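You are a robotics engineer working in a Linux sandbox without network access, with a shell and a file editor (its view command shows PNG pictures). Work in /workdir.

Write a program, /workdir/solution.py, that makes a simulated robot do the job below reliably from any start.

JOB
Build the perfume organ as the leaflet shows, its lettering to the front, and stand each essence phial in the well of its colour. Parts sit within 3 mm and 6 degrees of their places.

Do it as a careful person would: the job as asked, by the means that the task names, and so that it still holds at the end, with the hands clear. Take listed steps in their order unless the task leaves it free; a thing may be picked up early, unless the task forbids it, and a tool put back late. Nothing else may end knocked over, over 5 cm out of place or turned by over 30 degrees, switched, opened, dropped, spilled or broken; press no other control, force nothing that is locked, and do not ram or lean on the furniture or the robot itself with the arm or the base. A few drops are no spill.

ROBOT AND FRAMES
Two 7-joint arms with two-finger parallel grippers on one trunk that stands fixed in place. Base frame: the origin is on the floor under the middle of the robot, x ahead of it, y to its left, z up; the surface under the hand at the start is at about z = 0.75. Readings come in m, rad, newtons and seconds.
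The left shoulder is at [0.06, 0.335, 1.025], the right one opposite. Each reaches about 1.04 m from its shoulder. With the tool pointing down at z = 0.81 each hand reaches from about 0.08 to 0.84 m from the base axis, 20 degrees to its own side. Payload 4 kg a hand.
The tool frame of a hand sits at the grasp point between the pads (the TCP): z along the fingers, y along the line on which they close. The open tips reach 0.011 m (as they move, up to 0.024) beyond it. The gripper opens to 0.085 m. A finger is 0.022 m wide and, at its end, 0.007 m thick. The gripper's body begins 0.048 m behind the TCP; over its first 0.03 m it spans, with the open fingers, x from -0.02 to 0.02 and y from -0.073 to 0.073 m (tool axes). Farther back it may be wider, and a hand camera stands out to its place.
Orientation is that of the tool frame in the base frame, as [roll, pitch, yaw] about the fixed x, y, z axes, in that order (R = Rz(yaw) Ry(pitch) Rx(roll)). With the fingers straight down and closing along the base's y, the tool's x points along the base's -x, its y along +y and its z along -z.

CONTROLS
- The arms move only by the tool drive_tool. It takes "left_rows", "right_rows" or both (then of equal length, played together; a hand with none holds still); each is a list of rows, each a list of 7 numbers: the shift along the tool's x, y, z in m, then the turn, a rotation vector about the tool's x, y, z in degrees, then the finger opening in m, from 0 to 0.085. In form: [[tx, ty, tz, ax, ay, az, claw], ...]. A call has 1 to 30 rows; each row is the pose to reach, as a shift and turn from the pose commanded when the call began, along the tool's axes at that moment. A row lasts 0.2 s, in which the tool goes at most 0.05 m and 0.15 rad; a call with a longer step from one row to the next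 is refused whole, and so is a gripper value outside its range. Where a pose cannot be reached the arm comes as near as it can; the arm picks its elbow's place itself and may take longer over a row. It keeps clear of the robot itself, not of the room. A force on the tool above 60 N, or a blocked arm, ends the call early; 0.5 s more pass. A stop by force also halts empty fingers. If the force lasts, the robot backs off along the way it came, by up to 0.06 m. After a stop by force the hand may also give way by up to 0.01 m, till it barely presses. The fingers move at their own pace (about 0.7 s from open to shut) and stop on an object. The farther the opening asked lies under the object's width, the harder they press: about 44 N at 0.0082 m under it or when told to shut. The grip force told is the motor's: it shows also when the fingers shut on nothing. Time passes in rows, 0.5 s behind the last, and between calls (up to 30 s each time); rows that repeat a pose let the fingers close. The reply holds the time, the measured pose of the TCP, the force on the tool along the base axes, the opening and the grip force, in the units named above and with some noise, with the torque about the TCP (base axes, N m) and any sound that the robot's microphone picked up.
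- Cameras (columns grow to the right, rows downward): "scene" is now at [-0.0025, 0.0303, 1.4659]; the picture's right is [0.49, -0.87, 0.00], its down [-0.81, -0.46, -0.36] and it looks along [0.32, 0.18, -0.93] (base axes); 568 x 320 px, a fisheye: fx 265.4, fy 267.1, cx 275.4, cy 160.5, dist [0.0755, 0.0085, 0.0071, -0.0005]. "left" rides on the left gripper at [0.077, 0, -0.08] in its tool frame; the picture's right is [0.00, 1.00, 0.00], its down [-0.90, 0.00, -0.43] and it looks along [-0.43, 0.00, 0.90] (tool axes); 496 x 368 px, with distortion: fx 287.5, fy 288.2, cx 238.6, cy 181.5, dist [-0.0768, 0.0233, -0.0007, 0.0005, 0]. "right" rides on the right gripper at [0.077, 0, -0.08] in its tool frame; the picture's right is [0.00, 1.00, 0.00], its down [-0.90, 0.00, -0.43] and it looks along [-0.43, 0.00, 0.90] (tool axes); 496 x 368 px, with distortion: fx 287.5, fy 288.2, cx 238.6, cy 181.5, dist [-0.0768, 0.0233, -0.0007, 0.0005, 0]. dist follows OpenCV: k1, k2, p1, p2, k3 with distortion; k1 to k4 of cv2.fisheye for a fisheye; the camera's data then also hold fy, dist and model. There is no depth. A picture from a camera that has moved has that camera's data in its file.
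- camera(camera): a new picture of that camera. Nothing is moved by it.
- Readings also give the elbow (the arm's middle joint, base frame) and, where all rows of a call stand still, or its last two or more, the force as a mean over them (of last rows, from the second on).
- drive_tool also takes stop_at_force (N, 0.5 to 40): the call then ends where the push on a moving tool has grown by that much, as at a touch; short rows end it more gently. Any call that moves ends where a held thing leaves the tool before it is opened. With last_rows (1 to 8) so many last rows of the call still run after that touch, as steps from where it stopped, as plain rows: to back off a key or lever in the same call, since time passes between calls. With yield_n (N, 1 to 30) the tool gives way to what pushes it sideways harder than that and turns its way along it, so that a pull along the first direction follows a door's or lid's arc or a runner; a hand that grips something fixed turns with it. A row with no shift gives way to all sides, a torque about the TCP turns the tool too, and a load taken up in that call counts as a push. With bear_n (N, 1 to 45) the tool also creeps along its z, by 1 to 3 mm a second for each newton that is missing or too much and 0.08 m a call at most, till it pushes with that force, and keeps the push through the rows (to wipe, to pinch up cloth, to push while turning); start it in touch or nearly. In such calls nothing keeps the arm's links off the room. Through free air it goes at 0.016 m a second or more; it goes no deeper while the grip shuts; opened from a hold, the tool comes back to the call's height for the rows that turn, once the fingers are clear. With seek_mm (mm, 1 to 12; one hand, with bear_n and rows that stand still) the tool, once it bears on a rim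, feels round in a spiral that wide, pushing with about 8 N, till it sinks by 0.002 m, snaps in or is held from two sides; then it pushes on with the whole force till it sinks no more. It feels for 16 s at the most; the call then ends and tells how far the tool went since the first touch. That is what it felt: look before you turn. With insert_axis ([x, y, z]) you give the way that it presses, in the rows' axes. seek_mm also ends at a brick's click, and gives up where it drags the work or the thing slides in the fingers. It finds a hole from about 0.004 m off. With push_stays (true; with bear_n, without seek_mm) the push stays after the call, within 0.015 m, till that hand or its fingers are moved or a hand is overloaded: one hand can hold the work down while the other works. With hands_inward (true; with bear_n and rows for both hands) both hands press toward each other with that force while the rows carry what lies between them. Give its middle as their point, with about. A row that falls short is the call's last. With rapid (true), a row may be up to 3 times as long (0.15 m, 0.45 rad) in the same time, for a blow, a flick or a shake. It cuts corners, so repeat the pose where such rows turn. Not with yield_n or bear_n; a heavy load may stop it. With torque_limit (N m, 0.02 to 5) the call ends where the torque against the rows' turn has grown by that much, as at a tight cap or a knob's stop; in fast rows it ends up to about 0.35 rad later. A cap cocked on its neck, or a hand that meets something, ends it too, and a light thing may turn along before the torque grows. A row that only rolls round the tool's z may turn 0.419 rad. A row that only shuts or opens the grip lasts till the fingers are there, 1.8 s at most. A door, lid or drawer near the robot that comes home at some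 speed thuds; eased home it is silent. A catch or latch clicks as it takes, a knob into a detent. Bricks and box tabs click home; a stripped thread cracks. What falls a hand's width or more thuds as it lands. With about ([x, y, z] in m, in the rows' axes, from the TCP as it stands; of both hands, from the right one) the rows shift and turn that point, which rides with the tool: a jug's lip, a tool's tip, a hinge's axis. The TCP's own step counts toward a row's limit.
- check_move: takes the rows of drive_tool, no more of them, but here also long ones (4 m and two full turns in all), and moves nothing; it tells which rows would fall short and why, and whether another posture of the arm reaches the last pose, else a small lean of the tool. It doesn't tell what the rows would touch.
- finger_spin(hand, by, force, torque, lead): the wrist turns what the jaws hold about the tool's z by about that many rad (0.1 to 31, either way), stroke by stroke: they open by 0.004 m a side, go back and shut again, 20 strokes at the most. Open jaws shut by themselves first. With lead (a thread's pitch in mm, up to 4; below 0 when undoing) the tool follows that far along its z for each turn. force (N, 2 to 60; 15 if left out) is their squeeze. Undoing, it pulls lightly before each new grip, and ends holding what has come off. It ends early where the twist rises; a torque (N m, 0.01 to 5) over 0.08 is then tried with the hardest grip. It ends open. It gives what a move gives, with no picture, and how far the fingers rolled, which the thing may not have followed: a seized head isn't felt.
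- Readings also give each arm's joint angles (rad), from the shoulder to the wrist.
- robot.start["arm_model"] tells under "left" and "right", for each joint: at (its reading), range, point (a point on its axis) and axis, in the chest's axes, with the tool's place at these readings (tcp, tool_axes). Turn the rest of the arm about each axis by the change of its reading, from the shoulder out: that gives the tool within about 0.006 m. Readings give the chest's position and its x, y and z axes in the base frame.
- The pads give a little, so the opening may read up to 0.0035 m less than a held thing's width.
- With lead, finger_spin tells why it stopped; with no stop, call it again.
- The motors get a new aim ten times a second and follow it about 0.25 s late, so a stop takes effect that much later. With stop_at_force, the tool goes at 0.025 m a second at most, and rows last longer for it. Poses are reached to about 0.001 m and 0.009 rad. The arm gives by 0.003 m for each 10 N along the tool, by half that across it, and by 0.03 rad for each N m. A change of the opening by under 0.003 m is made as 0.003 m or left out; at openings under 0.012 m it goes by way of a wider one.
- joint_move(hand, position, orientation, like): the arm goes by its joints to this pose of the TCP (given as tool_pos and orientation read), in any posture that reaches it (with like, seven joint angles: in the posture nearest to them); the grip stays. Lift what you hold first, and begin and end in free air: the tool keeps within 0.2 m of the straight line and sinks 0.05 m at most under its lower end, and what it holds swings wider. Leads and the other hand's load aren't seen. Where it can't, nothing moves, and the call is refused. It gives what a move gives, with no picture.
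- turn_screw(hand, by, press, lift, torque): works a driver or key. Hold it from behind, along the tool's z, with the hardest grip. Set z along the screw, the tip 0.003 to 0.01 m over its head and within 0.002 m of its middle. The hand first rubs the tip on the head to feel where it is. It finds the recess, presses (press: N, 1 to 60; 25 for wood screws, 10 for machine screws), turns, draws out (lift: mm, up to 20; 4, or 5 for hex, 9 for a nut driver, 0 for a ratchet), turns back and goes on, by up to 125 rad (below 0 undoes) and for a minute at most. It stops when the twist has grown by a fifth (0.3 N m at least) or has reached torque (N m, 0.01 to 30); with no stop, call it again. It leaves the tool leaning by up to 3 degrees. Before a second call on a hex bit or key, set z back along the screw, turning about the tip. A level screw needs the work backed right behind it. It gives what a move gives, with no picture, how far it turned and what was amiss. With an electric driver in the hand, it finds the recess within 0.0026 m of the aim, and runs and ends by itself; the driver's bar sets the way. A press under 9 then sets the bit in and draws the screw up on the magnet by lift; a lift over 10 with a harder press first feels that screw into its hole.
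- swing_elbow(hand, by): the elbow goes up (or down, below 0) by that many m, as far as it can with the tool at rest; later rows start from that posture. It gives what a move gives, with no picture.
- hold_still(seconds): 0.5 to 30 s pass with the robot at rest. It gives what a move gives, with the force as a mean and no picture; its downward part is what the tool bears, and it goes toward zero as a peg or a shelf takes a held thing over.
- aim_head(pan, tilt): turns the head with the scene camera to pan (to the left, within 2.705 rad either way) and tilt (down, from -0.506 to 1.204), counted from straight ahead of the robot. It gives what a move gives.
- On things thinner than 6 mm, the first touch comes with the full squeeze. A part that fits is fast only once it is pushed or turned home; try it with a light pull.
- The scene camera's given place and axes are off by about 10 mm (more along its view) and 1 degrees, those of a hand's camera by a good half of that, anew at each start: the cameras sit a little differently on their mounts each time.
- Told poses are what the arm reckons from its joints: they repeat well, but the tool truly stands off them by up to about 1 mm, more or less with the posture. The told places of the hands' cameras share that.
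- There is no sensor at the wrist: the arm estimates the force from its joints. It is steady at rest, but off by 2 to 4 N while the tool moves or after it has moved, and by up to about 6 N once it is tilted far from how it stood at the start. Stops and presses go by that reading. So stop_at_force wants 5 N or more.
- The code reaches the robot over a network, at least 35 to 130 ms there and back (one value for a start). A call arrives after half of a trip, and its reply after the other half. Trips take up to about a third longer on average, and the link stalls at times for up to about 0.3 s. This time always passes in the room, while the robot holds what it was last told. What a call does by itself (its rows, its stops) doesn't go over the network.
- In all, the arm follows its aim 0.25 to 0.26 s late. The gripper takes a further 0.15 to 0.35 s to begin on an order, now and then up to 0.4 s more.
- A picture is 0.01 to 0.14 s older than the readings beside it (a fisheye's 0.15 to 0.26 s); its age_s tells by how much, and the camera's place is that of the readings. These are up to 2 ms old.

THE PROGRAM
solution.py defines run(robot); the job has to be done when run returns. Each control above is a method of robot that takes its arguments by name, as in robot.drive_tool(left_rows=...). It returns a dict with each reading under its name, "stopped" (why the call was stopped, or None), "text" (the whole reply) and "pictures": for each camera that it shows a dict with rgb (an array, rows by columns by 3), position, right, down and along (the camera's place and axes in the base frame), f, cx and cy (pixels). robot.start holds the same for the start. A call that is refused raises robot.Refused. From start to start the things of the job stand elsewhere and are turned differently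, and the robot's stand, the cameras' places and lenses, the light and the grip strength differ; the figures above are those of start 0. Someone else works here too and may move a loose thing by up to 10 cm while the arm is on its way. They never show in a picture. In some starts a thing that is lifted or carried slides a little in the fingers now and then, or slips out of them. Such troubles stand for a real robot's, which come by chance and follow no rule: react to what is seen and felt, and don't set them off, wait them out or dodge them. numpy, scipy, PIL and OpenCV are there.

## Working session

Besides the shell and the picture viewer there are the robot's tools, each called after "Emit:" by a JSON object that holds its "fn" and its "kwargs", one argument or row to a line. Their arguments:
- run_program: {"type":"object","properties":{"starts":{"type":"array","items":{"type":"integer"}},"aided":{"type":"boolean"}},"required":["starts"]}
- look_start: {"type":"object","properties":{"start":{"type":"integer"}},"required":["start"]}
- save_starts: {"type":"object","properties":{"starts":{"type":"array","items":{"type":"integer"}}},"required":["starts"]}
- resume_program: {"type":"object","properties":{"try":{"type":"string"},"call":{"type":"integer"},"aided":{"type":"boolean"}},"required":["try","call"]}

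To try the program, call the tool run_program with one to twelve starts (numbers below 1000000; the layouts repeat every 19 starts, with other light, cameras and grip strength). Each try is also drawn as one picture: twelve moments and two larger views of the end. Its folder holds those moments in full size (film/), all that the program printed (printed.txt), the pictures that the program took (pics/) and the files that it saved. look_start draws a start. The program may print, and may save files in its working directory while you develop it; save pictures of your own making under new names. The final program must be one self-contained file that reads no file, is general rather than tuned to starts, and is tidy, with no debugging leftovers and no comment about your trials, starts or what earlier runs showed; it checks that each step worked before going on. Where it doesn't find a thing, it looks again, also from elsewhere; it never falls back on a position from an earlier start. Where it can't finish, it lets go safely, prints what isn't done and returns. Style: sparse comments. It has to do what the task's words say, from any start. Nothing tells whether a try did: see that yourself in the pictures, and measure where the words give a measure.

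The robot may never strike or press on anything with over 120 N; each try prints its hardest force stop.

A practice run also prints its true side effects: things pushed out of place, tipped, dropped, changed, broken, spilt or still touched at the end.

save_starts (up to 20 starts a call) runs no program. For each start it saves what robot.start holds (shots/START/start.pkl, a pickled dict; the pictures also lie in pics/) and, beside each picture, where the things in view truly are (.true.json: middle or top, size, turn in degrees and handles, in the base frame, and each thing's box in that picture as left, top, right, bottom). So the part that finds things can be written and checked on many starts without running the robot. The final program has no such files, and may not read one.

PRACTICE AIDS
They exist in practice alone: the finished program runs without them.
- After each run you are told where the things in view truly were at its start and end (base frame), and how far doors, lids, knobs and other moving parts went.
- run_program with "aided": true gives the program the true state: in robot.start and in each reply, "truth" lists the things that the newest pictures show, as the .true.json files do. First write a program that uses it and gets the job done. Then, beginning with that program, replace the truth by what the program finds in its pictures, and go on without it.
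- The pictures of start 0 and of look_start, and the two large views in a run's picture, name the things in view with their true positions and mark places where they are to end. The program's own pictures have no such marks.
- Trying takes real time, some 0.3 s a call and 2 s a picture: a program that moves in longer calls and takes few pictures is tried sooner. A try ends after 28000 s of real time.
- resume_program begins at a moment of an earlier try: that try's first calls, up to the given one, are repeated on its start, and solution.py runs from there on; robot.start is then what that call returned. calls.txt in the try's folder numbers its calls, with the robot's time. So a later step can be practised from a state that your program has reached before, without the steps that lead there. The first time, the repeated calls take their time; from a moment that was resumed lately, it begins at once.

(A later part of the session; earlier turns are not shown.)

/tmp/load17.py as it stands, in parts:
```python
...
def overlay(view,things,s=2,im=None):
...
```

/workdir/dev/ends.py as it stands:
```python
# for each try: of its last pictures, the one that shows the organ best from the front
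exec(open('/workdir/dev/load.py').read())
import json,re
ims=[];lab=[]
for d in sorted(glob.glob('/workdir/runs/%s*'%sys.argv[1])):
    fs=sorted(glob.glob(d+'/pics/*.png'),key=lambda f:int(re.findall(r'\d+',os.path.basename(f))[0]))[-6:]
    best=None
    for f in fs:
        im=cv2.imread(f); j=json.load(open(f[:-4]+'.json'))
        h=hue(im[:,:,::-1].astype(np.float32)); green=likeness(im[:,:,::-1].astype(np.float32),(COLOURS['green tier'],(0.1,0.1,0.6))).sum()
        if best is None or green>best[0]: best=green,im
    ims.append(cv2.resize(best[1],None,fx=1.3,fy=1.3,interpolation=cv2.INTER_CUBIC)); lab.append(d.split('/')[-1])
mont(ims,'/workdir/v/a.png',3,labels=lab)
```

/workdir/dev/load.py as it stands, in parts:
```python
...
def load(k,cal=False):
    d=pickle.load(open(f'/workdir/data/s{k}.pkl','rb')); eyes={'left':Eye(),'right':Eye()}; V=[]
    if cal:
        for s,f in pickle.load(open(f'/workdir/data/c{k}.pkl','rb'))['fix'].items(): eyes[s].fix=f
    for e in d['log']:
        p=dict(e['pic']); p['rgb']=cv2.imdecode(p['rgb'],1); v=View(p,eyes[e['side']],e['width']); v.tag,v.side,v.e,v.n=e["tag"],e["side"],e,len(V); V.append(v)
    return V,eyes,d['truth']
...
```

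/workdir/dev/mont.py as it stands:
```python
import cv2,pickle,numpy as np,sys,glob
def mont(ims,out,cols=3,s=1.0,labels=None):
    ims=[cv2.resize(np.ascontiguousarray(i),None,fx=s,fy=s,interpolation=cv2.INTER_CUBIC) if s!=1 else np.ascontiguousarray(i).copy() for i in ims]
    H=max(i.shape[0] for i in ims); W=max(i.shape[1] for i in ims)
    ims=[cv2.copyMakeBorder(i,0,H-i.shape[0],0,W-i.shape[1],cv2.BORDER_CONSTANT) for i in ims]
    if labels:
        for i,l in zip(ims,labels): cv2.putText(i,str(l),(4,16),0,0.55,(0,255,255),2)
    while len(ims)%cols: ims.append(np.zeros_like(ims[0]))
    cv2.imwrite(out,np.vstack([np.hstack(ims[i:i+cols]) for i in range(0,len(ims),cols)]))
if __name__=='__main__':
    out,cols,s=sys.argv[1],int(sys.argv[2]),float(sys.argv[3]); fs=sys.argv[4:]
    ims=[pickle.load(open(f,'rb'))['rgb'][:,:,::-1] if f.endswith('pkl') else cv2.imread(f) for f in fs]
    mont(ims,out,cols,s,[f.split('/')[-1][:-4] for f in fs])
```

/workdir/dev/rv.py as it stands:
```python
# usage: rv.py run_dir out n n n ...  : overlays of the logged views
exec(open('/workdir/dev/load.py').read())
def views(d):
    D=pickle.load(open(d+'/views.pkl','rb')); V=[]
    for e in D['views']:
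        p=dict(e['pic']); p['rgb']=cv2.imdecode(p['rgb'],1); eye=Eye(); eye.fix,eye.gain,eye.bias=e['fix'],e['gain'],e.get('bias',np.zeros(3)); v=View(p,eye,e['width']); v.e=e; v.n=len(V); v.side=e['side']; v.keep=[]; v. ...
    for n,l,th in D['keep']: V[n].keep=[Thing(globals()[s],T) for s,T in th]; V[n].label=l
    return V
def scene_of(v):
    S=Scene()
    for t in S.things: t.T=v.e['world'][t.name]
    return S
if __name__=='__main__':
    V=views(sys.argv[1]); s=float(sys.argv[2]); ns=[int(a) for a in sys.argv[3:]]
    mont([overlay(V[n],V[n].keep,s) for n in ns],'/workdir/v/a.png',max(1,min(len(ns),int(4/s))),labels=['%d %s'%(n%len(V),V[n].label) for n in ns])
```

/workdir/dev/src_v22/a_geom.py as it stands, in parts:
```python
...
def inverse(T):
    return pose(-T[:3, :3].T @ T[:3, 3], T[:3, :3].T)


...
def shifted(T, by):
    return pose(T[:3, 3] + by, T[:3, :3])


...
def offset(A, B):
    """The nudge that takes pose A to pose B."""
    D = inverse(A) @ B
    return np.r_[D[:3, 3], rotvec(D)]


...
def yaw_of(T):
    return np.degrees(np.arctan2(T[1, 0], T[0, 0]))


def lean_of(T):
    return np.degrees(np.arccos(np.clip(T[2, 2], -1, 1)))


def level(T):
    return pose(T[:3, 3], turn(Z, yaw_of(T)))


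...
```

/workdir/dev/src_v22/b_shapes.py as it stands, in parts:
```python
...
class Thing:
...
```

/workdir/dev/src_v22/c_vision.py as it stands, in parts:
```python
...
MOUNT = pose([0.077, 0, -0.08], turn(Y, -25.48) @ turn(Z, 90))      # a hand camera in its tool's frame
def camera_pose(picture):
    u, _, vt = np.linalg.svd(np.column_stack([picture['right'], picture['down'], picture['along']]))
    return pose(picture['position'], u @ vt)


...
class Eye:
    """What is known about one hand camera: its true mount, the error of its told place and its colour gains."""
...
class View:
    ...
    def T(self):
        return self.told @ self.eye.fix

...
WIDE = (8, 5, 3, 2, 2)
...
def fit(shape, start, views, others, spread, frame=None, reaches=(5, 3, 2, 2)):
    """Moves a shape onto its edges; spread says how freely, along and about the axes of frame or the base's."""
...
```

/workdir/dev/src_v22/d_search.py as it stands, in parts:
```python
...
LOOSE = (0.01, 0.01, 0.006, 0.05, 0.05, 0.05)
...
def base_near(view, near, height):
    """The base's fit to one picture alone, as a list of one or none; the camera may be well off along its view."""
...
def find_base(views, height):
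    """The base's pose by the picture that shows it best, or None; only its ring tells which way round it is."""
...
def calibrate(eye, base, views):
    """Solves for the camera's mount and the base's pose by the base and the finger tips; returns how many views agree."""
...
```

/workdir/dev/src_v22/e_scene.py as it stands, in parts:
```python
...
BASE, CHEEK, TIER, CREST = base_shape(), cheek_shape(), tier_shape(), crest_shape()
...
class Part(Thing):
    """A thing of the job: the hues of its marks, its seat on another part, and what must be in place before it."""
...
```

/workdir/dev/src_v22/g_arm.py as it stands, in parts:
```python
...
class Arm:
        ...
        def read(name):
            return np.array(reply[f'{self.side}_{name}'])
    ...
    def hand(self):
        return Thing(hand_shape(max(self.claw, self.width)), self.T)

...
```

```bash
cd /workdir && python3 dev/ends.py 042; grep -n -v "^ hand\|^    nb\|^ grip\|^ high\|refit" runs/042_start135/log.txt | sed -n 20,110p | cut -c1-150
```

```text
23:cal left 12 [ -0.6   2.2 -15.4  -3.   -9.9  -3.4] [386.9  52.  750.9] -89.10158948869369
24:cal right 12 [ 2.9 -1.  -7.3  7.7  4.2 -0. ] [386.   52.3 758.7] -88.77762261652083
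25: sweep for right cheek [ 0.5 -0.3  0.8]
26:  confirm left cheek [28, 29, 30, 31, 32, 33] 0.81 0.77 1282 hue 0.0 [ 0.   0.  -0.3 -1.6  1.6 -2.9]
27:  confirm yellow phial [28, 29, 30, 31, 32, 33] 0.90 0.87 492 hue 0.1 [ 0.2  0.   0.  -2.   1.8 -0. ]
28:  confirm green phial [28, 29, 30, 31, 32, 33] 0.90 0.87 475 hue 0.2 [ 0.4 -2.   5.5 -1.   3.5 -0.1]
29:  confirm white phial [28, 29, 30, 31, 32, 33] 0.88 0.80 367 hue 0.1 [ 0.6 -0.1  0.7 -0.   2.6  0. ]
30:  confirm orange phial [28, 29, 30, 31, 32, 33] 0.90 0.87 452 hue 0.2 [ 0.4  0.   0.5  3.2  3.2 -0. ]
31:  confirm red phial [28, 29, 30, 31, 32, 33] 0.94 0.92 222 hue 0.3 [-0.   0.3  0.2  0.4  1.2 -0. ]
33:  confirm purple phial [28, 29, 30, 31, 32, 33] 0.75 0.71 512 hue 0.1 [ 1.1 -1.1  5.2 -1.1  1.3 -0.3]
34:  confirm pink phial [28, 29, 30, 31, 32, 33] 0.88 0.85 433 hue 0.0 [ 0.3  0.2  0.5 -0.2  3.2 -0. ]
35:  confirm blue phial [28, 29, 30, 31, 32, 33] 0.93 0.91 302 hue 0.0 [ 1.3  0.1  2.4 -0.9  3.2 -0.1]
36:  confirm brown phial [28, 29, 30, 31, 32, 33] 0.79 0.73 404 hue 0.1 [ 1.1 -1.1  5.3 -2.7  3.  -0. ]
37:  confirm black phial [28, 29, 30, 31, 32, 33] 0.86 0.81 402 hue 0.0 [-0.  -1.9  5.2 -0.9  2.7 -0.9]
38:  confirm teal phial [28, 29, 30, 31, 32, 33] 0.87 0.83 500 hue 0.0 [ 0.5 -0.8  2.5  0.8  2.2 -1.1]
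39:  confirm grey phial [28, 29, 30, 31, 32, 33] 0.79 0.71 294 hue 0.0 [ 0.3 -0.5  1.7  0.4  1.  -0. ]
40:  confirm strip pot [28, 29, 30, 31, 32, 33] 0.89 0.88 255 hue 0.2 [ 0.5  0.2 -0.   0.9 -0.6  0. ]
43:  found right cheek 0.79 hue 0.0 lean 0 [ 480.9 -263.1  759.2]
44:left cheek right 2.3 call 81
45:  confirm left cheek [34] 0.78 0.77 213 hue 0.3 [ 0.6 -0.8  0.2  0.6 -0.2 -0.2]
49:  confirm left cheek [35] 0.80 0.79 215 hue 0.2 [ 0.1  0.3 -0.1  0.2  1.2 -0.9]
51:  confirm left cheek [36] 0.74 0.77 188 hue 0.3 [ 0.1  0.   0.1 -0.6  0.4  1. ]
54: seat 0.99 99 [ 1.   0.   0.1  0.1 -0.   0.2]
56: seat 0.99 106 [-0.1  0.1  0.1  0.2 -0.  -0.2]
59: in [-0.2  0.2  0.3  1.7  1.6  2.8] [0.9 3.2 1.7] stopped in row 16 
60:  confirm left cheek [40] 0.88 0.86 203 hue 0.1 [-0.1  0.   0.3 -1.2  0.9  1.9]
61:right cheek right 2.0 call 104
62:  confirm right cheek [41] 0.87 0.85 234 hue 0.1 [ 0.2 -0.4 -0.6  0.5  0.4 -1.1]
67:  confirm right cheek [42] 0.80 0.81 207 hue 0.1 [ 0.1  0.1  0.4  0.2  0.6 -1.3]
68:  confirm right cheek [43] 0.75 0.75 189 hue 0.4 [-0.1  0.2  0.2 -0.  -1.2 -0. ]
71: seat 0.93 110 [ 0.2 -0.1 -0.4 -0.1  0.1  0.7]
73: seat 1.00 116 [ 0.   0.3 -0.1  0.2  0.  -0.3]
76: in [ 0.3 -0.3  0.9 -0.7 -0.5  2.2] [1.6 0.9 0.6] stopped in row 17 
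77:  confirm right cheek [47] 0.90 0.86 201 hue 0.2 [-0.5  0.2  0.3 -1.4  1.3 -5.1]
78:green tier left 1.3 call 126
79:  confirm green tier [48] 1.00 0.99 221 hue 0.2 [-0.3  3.6 -1.3 -3.7 -0.  -2.1]
82:  confirm green tier [49] 0.98 0.97 165 hue 0.4 [ 0.   0.1  0.6 -2.  -0.   0.5]
83:  confirm green tier [50] 0.98 0.96 137 hue 0.5 [ 0.1  0.3 -0.2  0.5  0.1  0.5]
86: seat 0.71 56 [ 1.9  1.2 -0.7  0.  -0.2 14.7]
88: SLID 52 0.99 0.98 122 [-1.5  0.1  0.9 -0.2 92.   2.5]
89: seat 0.56 59 [ 0.1 -0.3 -0.3 -0.  -0.1  0.3]
90: SLID 53 1.00 0.99 124 [-1.5  0.   0.6  0.2 88.7  1.7]
92: BLOCKED [ 2.  -0.3 18.  -2.  -3.8  5.1] [0.4 0.6 1.5] stopped in row 3 (
94: seat 0.93 30 [ 0.1  0.6  0.  -0.   0.  -0.5]
96: SLID 55 0.99 0.98 141 [-1.4 -0.   0.8  0.3 86.6  0.3]
97: seat 0.65 54 [-0.1 -0.4 -0.3 -0.1 -0.1  0.4]
98: SLID 56 0.99 0.96 158 [-1.5 -0.   0.7 -0.1 89.9 -1. ]
100: BLOCKED [ 2.  -0.6 18.3 -5.7 -1.2  5.5] [0.6 0.6 3. ] stopped in row 4 (
101: SEEK [ -5.   -2.5   1.8  -8.1   7.8 -18. ] [2.3 0.1 2.5] stopped in row 3 (left hand): it sank and bears again, or is
102: SLID 57 0.99 0.97 174 [-1.1 -0.   0.6 -0.6 62.6 -1.7]
105: seat 0.26 42 [-0.4  0.6  0.  -0.   0.  -0.2]
106:TROUBLE 158 ('the base is not where it was',) None
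108:  confirm green tier [60] 0.99 0.99 201 hue 0.1 [ 0.8 -0.4  1.3  2.6  0.3 -4.7]
110:  confirm left cheek [61, 62, 63, 64, 65, 66] 0.32 0.29 687 hue 0.3 [-0.3 -0.5  0.8 -4.1  2.2 19.9]
112:  confirm right cheek [61, 62, 63, 64, 65, 66] 0.74 0.63 950 hue 0.1 [ -3.7  -1.1  -3.9   0.  -10.4  -8.7]
114:  confirm base [61, 62, 63, 64, 65, 66] 0.56 0.39 1945 hue 0.0 [ -1.4  -1.1  -5.   -6.   10.5 -19.2]
115:  confirm green tier [61, 62, 63, 64, 65, 66] 0.94 0.93 419 hue 0.0 [ 1.7 -6.9  0.3 -3.5 -0.8 -1.2]
116:  confirm orange phial [61, 62, 63, 64, 65, 66] 0.81 0.71 247 hue 0.1 [-0.6  2.  -5.1 -2.1 -1.3  0.2]
117:  confirm red phial [61, 62, 63, 64, 65, 66] 0.80 0.75 247 hue 0.4 [ 1.1  2.3 -4.  -3.   1.5  0.3]
119:  confirm grey phial [61, 62, 63, 64, 65, 66] 0.74 0.72 233 hue 0.0 [ 0.1  2.1 -4.4 -3.8 -0.2  0.2]
120:  confirm strip pot [61, 62, 63, 64, 65, 66] 0.82 0.74 109 hue 3.3 [-1.7  0.4 -3.2 -0.8 -0.4 -0. ]
121: sweep for base [0.2 0.1 0.8]
122: NOTE escape left [154.2  32.8 976.4]
123: NOTE escape left [ 154.3   32.7 1016.5]
124:  confirm cream tier [67, 68, 69, 70, 71] 0.99 0.99 547 hue 0.1 [  0.4  -1.2   0.3   0.6  -1.5 -10.1]
126:  confirm white phial [67, 68, 69, 70, 71] 0.67 0.65 135 hue 3.0 [-1.9  1.8  0.9 -0.5 -0.2  0.1]
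127:  confirm red phial [67, 68, 69, 70, 71] 0.85 0.81 344 hue 0.1 [-2.2 -1.2 -0.9 -3.  -1.7  2.3]
128:  confirm grey phial [67, 68, 69, 70, 71] 0.76 0.70 225 hue 0.0 [-2.  -0.9 -0.7 -1.4 -2.1  0.5]
130:  confirm right cheek [72, 73, 74, 75, 76, 77, 78, 79, 80, 81, 82, 83] 0.65 0.64 1085 hue 0.1 [-0.4 -1.1  3.6 -1.7  6.4 -2.8]
131:  confirm green tier [72, 73, 74, 75, 76, 77, 78, 79, 80, 81, 82, 83] 0.87 0.85 1217 hue 0.2 [-1.7  0.3 -1.7  2.9  0.3  2. ]
132:  confirm pink tier [72, 73, 74, 75, 76, 77, 78, 79, 80, 81, 82, 83] 0.89 0.89 1099 hue 0.1 [-0.1 -0.8 -1.  -2.6 -0.1 -2. ]
133:  confirm cream tier [72, 73, 74, 75, 76, 77, 78, 79, 80, 81, 82, 83] 0.85 0.84 1030 hue 0.5 [-1.6  1.  -1.3  1.1 -0.1  4.7]
134:  confirm crest [72, 73, 74, 75, 76, 77, 78, 79, 80, 81, 82, 83] 0.78 0.77 986 hue 0.2 [ 0.3 -0.6 -1.  -1.1  3.6 -1.5]
135:  confirm yellow phial [72, 73, 74, 75, 76, 77, 78, 79, 80, 81, 82, 83] 0.81 0.79 300 hue 0.2 [-0.2 -0.2 -0.5  0.5 -0.1 -0. ]
136:  confirm green phial [72, 73, 74, 75, 76, 77, 78, 79, 80, 81, 82, 83] 0.87 0.83 288 hue 0.1 [-0.7 -0.3 -0.6  0.5  0.5 -0.1]
137:  confirm white phial [72, 73, 74, 75, 76, 77, 78, 79, 80, 81, 82, 83] 0.83 0.82 372 hue 0.0 [ 1.3 -1.8 -1.5  0.4  1.9 -0.1]
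138:  confirm orange phial [72, 73, 74, 75, 76, 77, 78, 79, 80, 81, 82, 83] 0.83 0.80 443 hue 0.4 [-0.1 -1.8  3.   1.  -0.5 -0.2]
139:  confirm red phial [72, 73, 74, 75, 76, 77, 78, 79, 80, 81, 82, 83] 0.84 0.84 550 hue 0.1 [ 0.7 -1.7  3.7  1.   1.4 -0.6]
140:  confirm purple phial [72, 73, 74, 75, 76, 77, 78, 79, 80, 81, 82, 83] 0.84 0.80 273 hue 0.2 [ 0.  -0.4  0.4  0.5  0.6 -0.1]
141:  confirm pink phial [72, 73, 74, 75, 76, 77, 78, 79, 80, 81, 82, 83] 0.85 0.83 320 hue 0.0 [-0.4 -0.3 -0.6 -0.5  0.2  0.1]
142:  confirm blue phial [72, 73, 74, 75, 76, 77, 78, 79, 80, 81, 82, 83] 0.89 0.87 236 hue 0.1 [-0.3 -0.4 -0.4  0.1  1.9 -0.1]
143:  confirm brown phial [72, 73, 74, 75, 76, 77, 78, 79, 80, 81, 82, 83] 0.79 0.75 310 hue 0.1 [-0.1 -0.1  0.2 -0.9  2.  -0.2]
144:  confirm black phial [72, 73, 74, 75, 76, 77, 78, 79, 80, 81, 82, 83] 0.79 0.68 267 hue 0.0 [-0.1 -0.3  0.2 -0.2  2.4 -0.1]
145:  confirm teal phial [72, 73, 74, 75, 76, 77, 78, 79, 80, 81, 82, 83] 0.81 0.77 320 hue 0.0 [-0.  -0.3 -0.2  0.8 -0.6 -0.1]
147:  confirm grey phial [72, 73, 74, 75, 76, 77, 78, 79, 80, 81, 82, 83] 0.72 0.69 505 hue 0.0 [ 1.5 -1.2  3.  -0.3  0.6 -0.5]
148:  confirm strip pot [72, 73, 74, 75, 76, 77, 78, 79, 80, 81, 82, 83] 0.76 0.77 333 hue 1.2 [ 1.4 -0.8  2.4 -0.3 -0.4 -0. ]
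149: sweep for base [0.4 0.1 0.8]
150:  confirm right cheek [84, 85, 86, 87, 88, 89] 0.78 0.73 1029 hue 0.0 [-0.1  1.3 -4.   2.4 -3.4  0.1]
151:  confirm green tier [84, 85, 86, 87, 88, 89] 0.96 0.95 628 hue 0.0 [ 1.4  0.3  1.5 -1.2 -0.9 -1.1]
152:  confirm white phial [84, 85, 86, 87, 88, 89] 0.84 0.80 129 hue 0.0 [ 0.5  3.7 -3.4 -1.4  0.6  0.3]
153:  confirm orange phial [84, 85, 86, 87, 88, 89] 0.87 0.83 337 hue 0.2 [-0.2  1.6 -3.4 -1.6 -0.9 -0. ]
```

View /workdir/v/a.png

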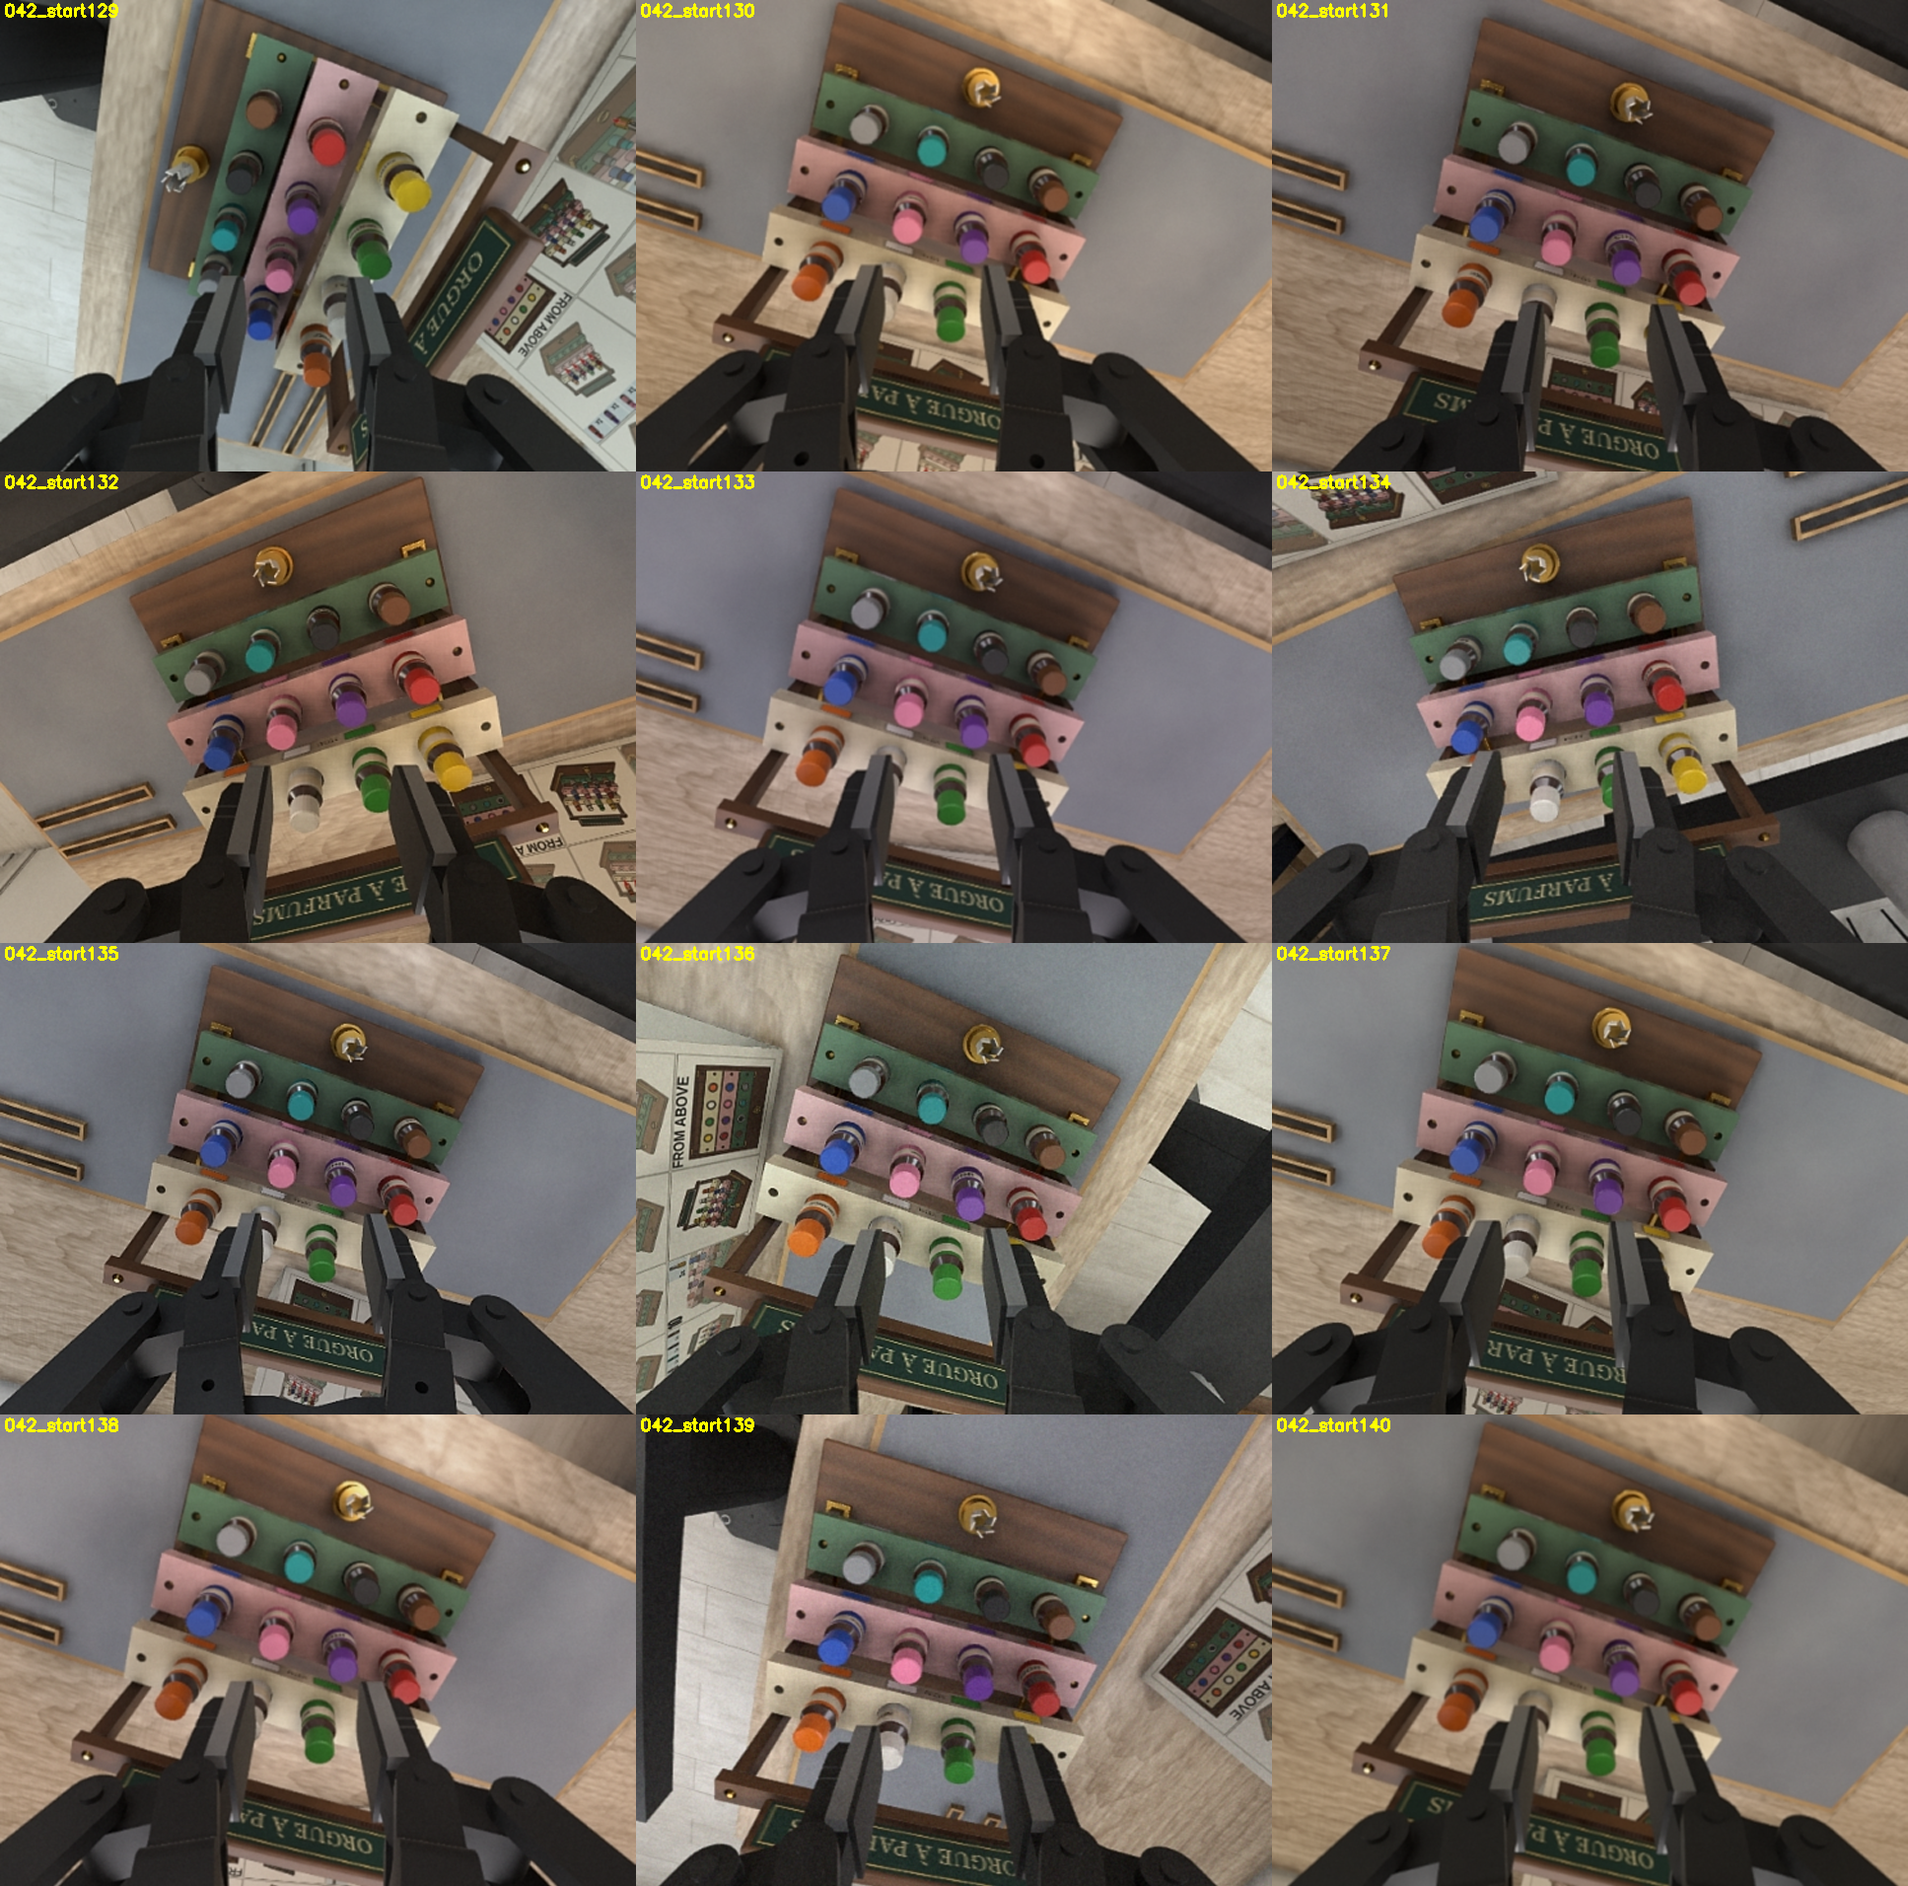

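```bash
cd /workdir && grep -h "^cal" runs/03[6-9]*/log.txt runs/04[02]*/log.txt | sed 's/\[/ /g; s/\]/ /g' | awk '{printf "%s:%s/%s ", substr($2,1,1), $12, $6; if (NR%2==0) printf "| "}'; cat > dev/t_c5.py <<'EOF'
exec(open('/workdir/dev/rv.py').read().split("if __name__")[0])
d=sys.argv[1]; V=views(d)
for side in ('right','left'):
    eye=Eye(); vs=[v for v in V[:20] if v.side==side]
    for v in vs: v.eye=eye
    base=Part('base',BASE); near=find_base(vs[:6],0.759); print(side,near[:3,3]*1000,yaw_of(near),lean_of(near))
    sight={}
    for v in vs:
        for f in base_near(v,near,0.759):
            sight[v]=inverse(v.T)@f.T; print('  ',v.n,'%.2f %d'%(f.support,f.count),f.T[:3,3]*1000,'%.1f %.1f'%(yaw_of(f.T),lean_of(f.T)),'cam z %.3f'%v.T[2,3])
    base.T=level(near); print(calibrate(eye,base,sight),offset(np.eye(4),eye.fix)*1000,base.T[:3,3]*1000)
    for v in vs[:3]:
        tips=fit(v.hand.shape,v.tool,[v],[],[0.005]*3+[1e-5]*3,reaches=(8,4,2)); print('  tips %.2f'%tips.support,tips.count,offset(v.tool,tips.T)[:3]*1000)
    for v in V[20:28]:
        if v.side==side:
            v.eye=eye; sight[v]=inverse(v.T)@base.T
            f=fit(BASE,base.T,[v],[],LOOSE,reaches=(3,2)); g=max((fit(BASE,shifted(base.T,z*Z),[v],[],LOOSE,reaches=WIDE) for z in (-.008,0,.008)),key=merit); print('  near',v.n,'%.2f %d'%(f.support,f.count),f.T[:3,3]*1000,'| %.2f'%g.support,g.T[:3,3]*1000)
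    print(calibrate(eye,base,sight),offset(np.eye(4),eye.fix)*1000,base.T[:3,3]*1000)
EOF
echo; python3 dev/t_c5.py runs/042_start135
```

```text
l:757.7/-1.4 r:758.7/-2.7 | l:757./-13.8 r:758.7/-9.8 | l:758.1/-8.3 r:757.5/-14.2 | l:757.8/3.5 r:759.9/5.2 | l:758./4.5 r:759./8.7 | l:757.7/0.6 r:759./5.5 | l:758.3/-11.8 r:758.7/-8.9 | l:757.5/4.9 r:758.7/11.6 | l:756.9/-13.8 r:758.7/-9.7 | l:757.9/-8.1 r:757.6/-14.2 | l:758./6.9 r:759./3.7 | l:757.9/-0.4 r:758.5/-9.9 | l:758./1.9 r:758.7/-5.9 | l:757.4/2.6 r:759.1/-0.6 | l:757.6/-1.6 r:758.8/1.5 | l:758.3/-11.6 r:758.8/-9.2 | l:758./-1.4 r:758.2/3.4 | l:758.2/3.3 r:758.9/-9.6 | l:758.2/5.2 r:758.7/2.9 | l:758./-7.8 r:759./-5.2 | l:758.1/0.5 r:758.9/11.6 | l:757.8/8.8 r:758.6/1.3 | l:757.9/5.6 r:758.4/3.8 | l:758.2/3. r:759.1/-8.6 | l:757.7/9.1 r:758.1/-1.6 | l:758.1/-13.1 r:759.7/5.6 | l:757.9/-1.3 r:758.8/-9.1 | l:758.2/5.1 r:758.8/6.4 | l:757.7/7.4 r:759./5.5 | l:757.6/6.9 r:758.9/5.1 | l:758.2/-8.6 r:758.8/-9.7 | l:757.8/-0.3 r:758.8/-9.4 | l:757.7/-1.3 r:759.3/1.2 | l:758./4.1 r:758.5/2.5 | l:758.1/-6.9 r:759.6/2.4 | l:757.7/-8. r:758.9/7.4 | l:757.6/-1.8 r:758.8/2.3 | l:757.9/0.4 r:759./0.5 | l:757.6/-4.6 r:758.8/6.1 | l:758.2/4.1 r:759./2.1 | l:758.4/-5.9 r:759.3/6.5 | l:757.8/-5.7 r:759.1/3.3 | l:758./1.1 r:759./-2.7 | l:750.9/-15.4 r:758.7/-7.3 | l:758.1/-1.7 r:759./10.1 | l:757.7/6.4 r:758.9/2.1 | l:757.6/4.1 r:758.9/2.6 | l:758./1.2 r:758.9/6.8 | l:758./5.4 r:758.5/-14. | 
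right [380.97  48.02 751.77] -88.77195907920986 0.5862999759469716
   2 1.00 137 [377.78  50.01 746.07] -88.3 1.4 cam z 1.200
   3 1.00 190 [380.5   48.59 748.78] -88.7 0.9 cam z 1.200
   4 1.00 316 [380.73  47.85 750.83] -88.8 0.6 cam z 1.201
   5 1.00 316 [380.97  48.02 751.78] -88.8 0.6 cam z 1.200
   6 1.00 316 [389.17  46.3  752.12] -88.8 0.4 cam z 1.171
   7 1.00 316 [379.41  48.83 751.65] -88.8 0.6 cam z 1.171
   8 1.00 316 [382.01  57.46 751.59] -88.8 0.5 cam z 1.171
   9 1.00 316 [389.5   57.94 752.  ] -88.9 0.4 cam z 1.171
8 [ 2.89 -0.83 -7.14  7.88  4.21 -0.22] [385.75  52.3  758.58]
  tips 1.00 78 [ 0.09 -0.01 -0.04]
  tips 1.00 78 [ 0.08 -0.    0.  ]
  tips 0.91 78 [ 0.09 -0.01  0.01]
  near 24 1.00 316 [386.23  52.77 758.53] | 1.00 [386.21  52.8  758.45]
  near 25 1.00 316 [386.04  52.61 758.64] | 1.00 [386.03  52.61 758.62]
  near 26 1.00 294 [385.8   52.14 758.48] | 1.00 [385.78  52.11 758.4 ]
  near 27 0.99 314 [386.79  52.   758.52] | 0.99 [386.8   52.   758.51]
12 [ 2.95 -0.96 -7.24  7.83  4.34 -0.02] [386.01  52.35 758.61]
left [381.63  47.86 738.14] -89.26752366099296 0.7631570500765456
   12 1.00 133 [379.53  47.93 739.84] -89.2 0.8 cam z 1.200
   13 1.00 190 [380.49  46.75 737.8 ] -89.3 0.7 cam z 1.200
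   14 1.00 316 [381.56  46.29 735.88] -89.3 0.7 cam z 1.199
   15 1.00 316 [381.63  47.87 738.14] -89.3 0.8 cam z 1.200
   16 1.00 316 [389.6   58.44 734.94] -89.0 0.7 cam z 1.147
   17 1.00 316 [381.3   54.67 735.43] -89.1 0.9 cam z 1.147
   18 1.00 316 [383.55  46.99 735.79] -89.0 0.9 cam z 1.147
   19 1.00 316 [391.09  47.42 735.95] -89.1 0.6 cam z 1.147
8 [ -0.76   2.68 -15.13  -2.96  -9.2   -4.74] [386.77  51.71 751.07]
  tips 1.00 78 [ 1.29  0.28 -0.64]
  tips 1.00 78 [ 1.28  0.27 -0.62]
  tips 0.95 78 [ 1.29  0.28 -0.62]
  near 20 1.00 305 [387.01  50.73 751.21] | 1.00 [387.    50.71 751.14]
  near 21 1.00 316 [385.27  52.35 750.94] | 1.00 [385.26  52.35 750.92]
  near 22 1.00 296 [386.45  54.32 751.03] | 1.00 [386.44  54.34 750.97]
  near 23 1.00 305 [388.72  53.16 750.64] | 1.00 [388.74  53.16 750.64]
12 [ -0.6    2.24 -15.36  -2.97  -9.87  -3.44] [386.88  52.02 750.92]
```

```bash
cd /workdir && sed -n 292,337p src/b_shapes.py; cat > dev/t_c6.py <<'EOF'
exec(open('/workdir/dev/rv.py').read().split("if __name__")[0])
V=views('/workdir/runs/042_start135'); ims=[]
for v in (V[21],V[25]):
    w=[u for u in V[28:] if u.side==v.side][0]; v.eye.fix=w.eye.fix; print(v.side,v.e['width'],v.focal,v.centre,v.dist)
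    for dz in (0,0.008,-0.008):
        T=shifted(v.tool,dz*v.T[:3,2]); tips=fit(v.hand.shape,T,[v],[],[0.005]*3+[1e-5]*3,reaches=(8,4,2)); print(dz,'%.2f'%tips.support,tips.count,offset(v.tool,tips.T)[:3]*1000)
    tips=fit(v.hand.shape,v.tool,[v],[],[0.005]*3+[1e-5]*3,reaches=(8,4,2))
    ims.append(overlay(v,[Thing(v.hand.shape,tips.T)],3)[500:])
mont(ims,'/workdir/v/a.png',1)
EOF
python3 dev/t_c6.py
```

```text
    """How far the finger tips stand beyond the TCP at this opening."""
    return 0.024 - 0.057 + np.sqrt(0.057 ** 2 - (width / 2 - 0.0055) ** 2)


def hand_shape(width, with_camera=True):
    return opened_hand(int(np.clip(round(width / MM), 0, 85)), with_camera)


@functools.lru_cache(maxsize=None)
def opened_hand(width, with_camera):
    s = Shape(360, 0)
    a, tip = width / 2, tip_reach(width * MM) / MM
    knuckle = 64 + 0.26 * a
    for side in (-1, 1):
        for x, y0, y1, z0, z1 in [(11, a, a + 7, tip - 8, tip), (11, a, a + 13, tip - 40, tip - 7),
                                  (15, a, a + 34, tip - 55, tip - 40),
                                  (19, 0.5 * a, (a + 40 + knuckle) / 2, tip - 70, tip - 55),
                                  (19, 0.3 * a, knuckle, -96, tip - 70)]:
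            s.box(-x, x, *sorted((side * y0, side * y1)), z0, z1)
        s.line((9, side * a, tip), (-9, side * a, tip), -side * Y, 1)
        s.line((-11, side * a, tip - 3), (-11, side * a, tip - 24), -side * Y, 1)
    s.box(-20, 20, -42, 42, -100, -48)
    s.box(-40, 40, -40, 40, -260, -98)
    s.box(-50, 50, -50, 50, -350, -260)
    s.box(-56, -30, -18, 18, -122, -80)
    if with_camera:
        s.box(38, 100, -18, 18, -125, -78)
        s.box(38, 82, -48, 48, -168, -135)
    return s


class Thing:
    def __init__(self, shape, T=None, name=''):
        self.shape, self.T, self.name = shape, T, name

    @property
    def middle(self):
        return apply(self.T, self.shape.ball[0])

    def distance(self, points):
        return self.shape.distance(apply(inverse(self.T), points))

    def clashes(self, others):
        inner = apply(self.T, self.shape.inner)
        return any(other.distance(inner) < 0 for other in others)

left 0.0851 [287.5 288.2] [238.6 181.5] [-0.08  0.02 -0.    0.    0.  ]
0 0.87 78 [ 1.73  0.33 -0.67]
0.008 0.87 78 [ 1.72  0.33 -0.65]
-0.008 0.87 78 [ 1.74  0.33 -0.68]
right 0.0851 [287.5 288.2] [238.6 181.5] [-0.08  0.02 -0.    0.    0.  ]
0 0.88 78 [ 0.16  0.02 -0.09]
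0.008 0.88 78 [ 0.15  0.02 -0.08]
-0.008 0.88 78 [ 0.16  0.02 -0.1 ]
```

View /workdir/v/a.png

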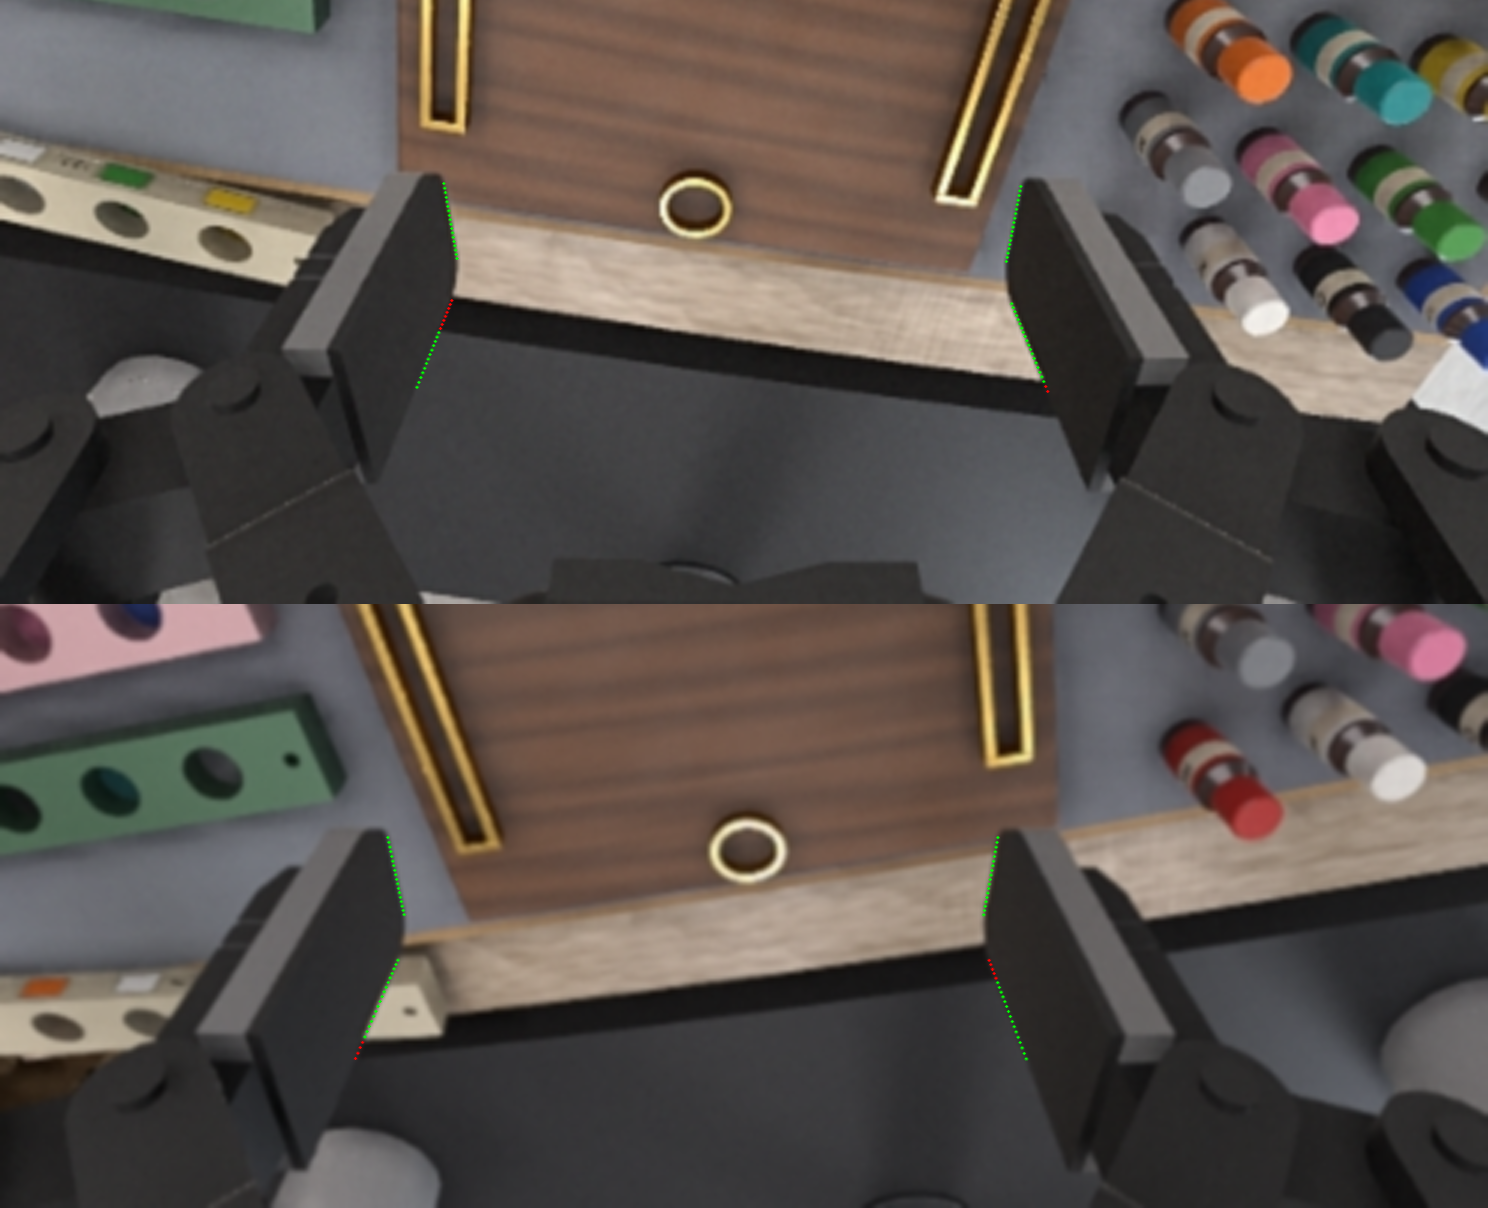

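```bash
cd /workdir && cat > dev/t_c7.py <<'EOF'
import pickle,glob,sys
exec(open('/workdir/dev/load.py').read())
for d in sorted(glob.glob('/workdir/runs/04[02]_*')+glob.glob('/workdir/runs/039_*')):
    D=pickle.load(open(d+'/views.pkl','rb'))['views']; o=[]
    for s in ('left','right'):
        E=np.array([offset(e['told'],camera_pose(e['pic'])@inverse(MOUNT)) for e in D if e['side']==s])*1000
        o.append(np.median(E,0).round(1))
    print(d[-3:],*o,D[0]['pic']['f'])
EOF
python3 dev/t_c7.py
```

```text
110 [ 0.4 -0.4  0.8  0.2  0.5 -0.4] [-0.2  0.3  0.2 -0.3 -0.3 -0.6] 287.5
111 [ 0.5 -0.3  0.8 -0.5 -1.6 -1.7] [-0.3  0.1  0.2 -0.4  0.8 -1.5] 287.5
112 [-0.7 -0.5  0.8 -0.1 -1.  -0.7] [ 0.2  0.4  0.2  0.1  0.5 -0.7] 287.5
113 [ 0.7 -0.8  1.1  0.9  0.1  0.8] [-0.5  0.4  0.2 -0.5 -0.5  0.6] 287.5
114 [ 0.7  1.   1.1 -0.9  1.5 -1.2] [-0.2 -0.4  0.1  1.6 -0.4 -1.1] 287.5
115 [ 0.2  0.   0.7 -0.1 -0.3  0.1] [-0.4  0.4  0.1  0.1 -0.3  0.2] 287.5
116 [ 0.3 -0.6  0.8  0.7 -0.6  0.1] [ 1.6 -0.1  1.1 -0.2 -0.4 -0.2] 287.5
117 [-0.2  0.6  1.1 -0.   0.5  0.4] [-0.2 -0.4  0.1 -0.7 -0.1  0.4] 287.5
118 [-0.8 -0.3  1.   0.1  0.1 -0.8] [ 0.3  0.4  0.2 -0.1 -0.1 -0.8] 287.5
119 [-0.9  0.4  0.9  0.4 -0.1 -0.7] [ 0.1 -0.2  0.2 -0.3  0.1 -0.4] 287.5
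120 [-0.1  0.2  1.  -0.2  0.3  0.1] [-0.8  0.   0.1 -1.2 -0.7 -0.1] 287.5
121 [ 0.4  0.   1.1 -0.7 -0.9  0.4] [-0.3  0.1  0.1  0.5  0.1  0.2] 287.5
122 [ 0.1  0.4  1.   0.1 -0.1  1.5] [-0.1 -0.3  0.1  0.  -0.3  1.2] 287.5
123 [ 1.   0.1  1.2 -0.2  0.5 -0.2] [-0.4 -0.3  0.2  0.3 -0.1 -0.3] 287.5
124 [ 0.1 -0.3  1.   0.1 -0.2 -0.9] [-0.4  0.5  0.2 -0.5  0.  -0.7] 287.5
125 [-0.3 -0.2  0.8 -0.4 -1.1 -0.2] [-0.2 -0.6  0.1  0.  -1.6 -0.2] 287.5
126 [-0.1  0.5  0.7  0.3  0.1 -0.9] [-0.  -0.2  0.1 -0.  -0.1 -0.8] 287.5
127 [-0.   1.   1.1  0.1  0.  -0.3] [ 0.1 -0.2  0.1 -0.1 -0.4 -0.2] 287.5
128 [-0.   0.4  0.9 -0.1 -0.   0.3] [-0.3 -0.3  0.1 -0.1 -0.1  0.5] 287.5
129 [-0.3 -0.9  0.9  0.2 -0.2 -0.8] [ 0.2  0.2  0.3 -0.1  0.1 -0.7] 287.5
130 [-1.   0.2  0.9  0.7 -0.2 -0.7] [ 0.2  0.2  0.2 -0.5 -0.2 -0.6] 287.5
131 [-0.9  0.6  0.9  0.   0.1 -1.7] [ 0.2  0.1  0.1 -0.  -0.  -1.4] 287.5
132 [-0.8 -0.8  0.9  0.6  0.3  1.3] [ 0.2  0.3  0.2 -0.5 -0.4  0.9] 287.5
133 [-0.2 -0.6  0.9 -0.1 -0.5 -0.1] [-0.2  0.2  0.2 -0.   0.3 -0.1] 287.5
134 [-0.7  0.2  0.9 -0.1 -0.2 -0.5] [-0.1 -0.4  0.1 -0.4 -0.6 -0.3] 287.5
135 [-4.2  0.4  8.4 -0.4  0.3  1. ] [ 0.  -0.4  0.1  0.1 -0.6  1.2] 287.5
136 [-0.5 -0.2  1.   0.4 -0.4 -0.8] [ 0.5 -0.1  0.4  0.   0.3 -1. ] 287.5
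137 [-0.3  0.9  0.9 -0.4  0.2 -0.7] [ 0.1 -0.2  0.2  0.2 -0.3 -0.8] 287.5
138 [-0.1 -0.4  0.7 -1.  -0.9 -0.2] [-0.1  0.1  0.2  0.9  0.4  0.1] 287.5
139 [-0.7  0.6  0.8  0.1 -0.2 -1.5] [-0.4 -0.3  0.1 -0.  -0.8 -1.8] 287.5
140 [-0.1  0.8  0.9 -0.5  0.1  1.3] [-0.4 -0.3 -0.   0.2 -0.2  1.1] 287.5
```

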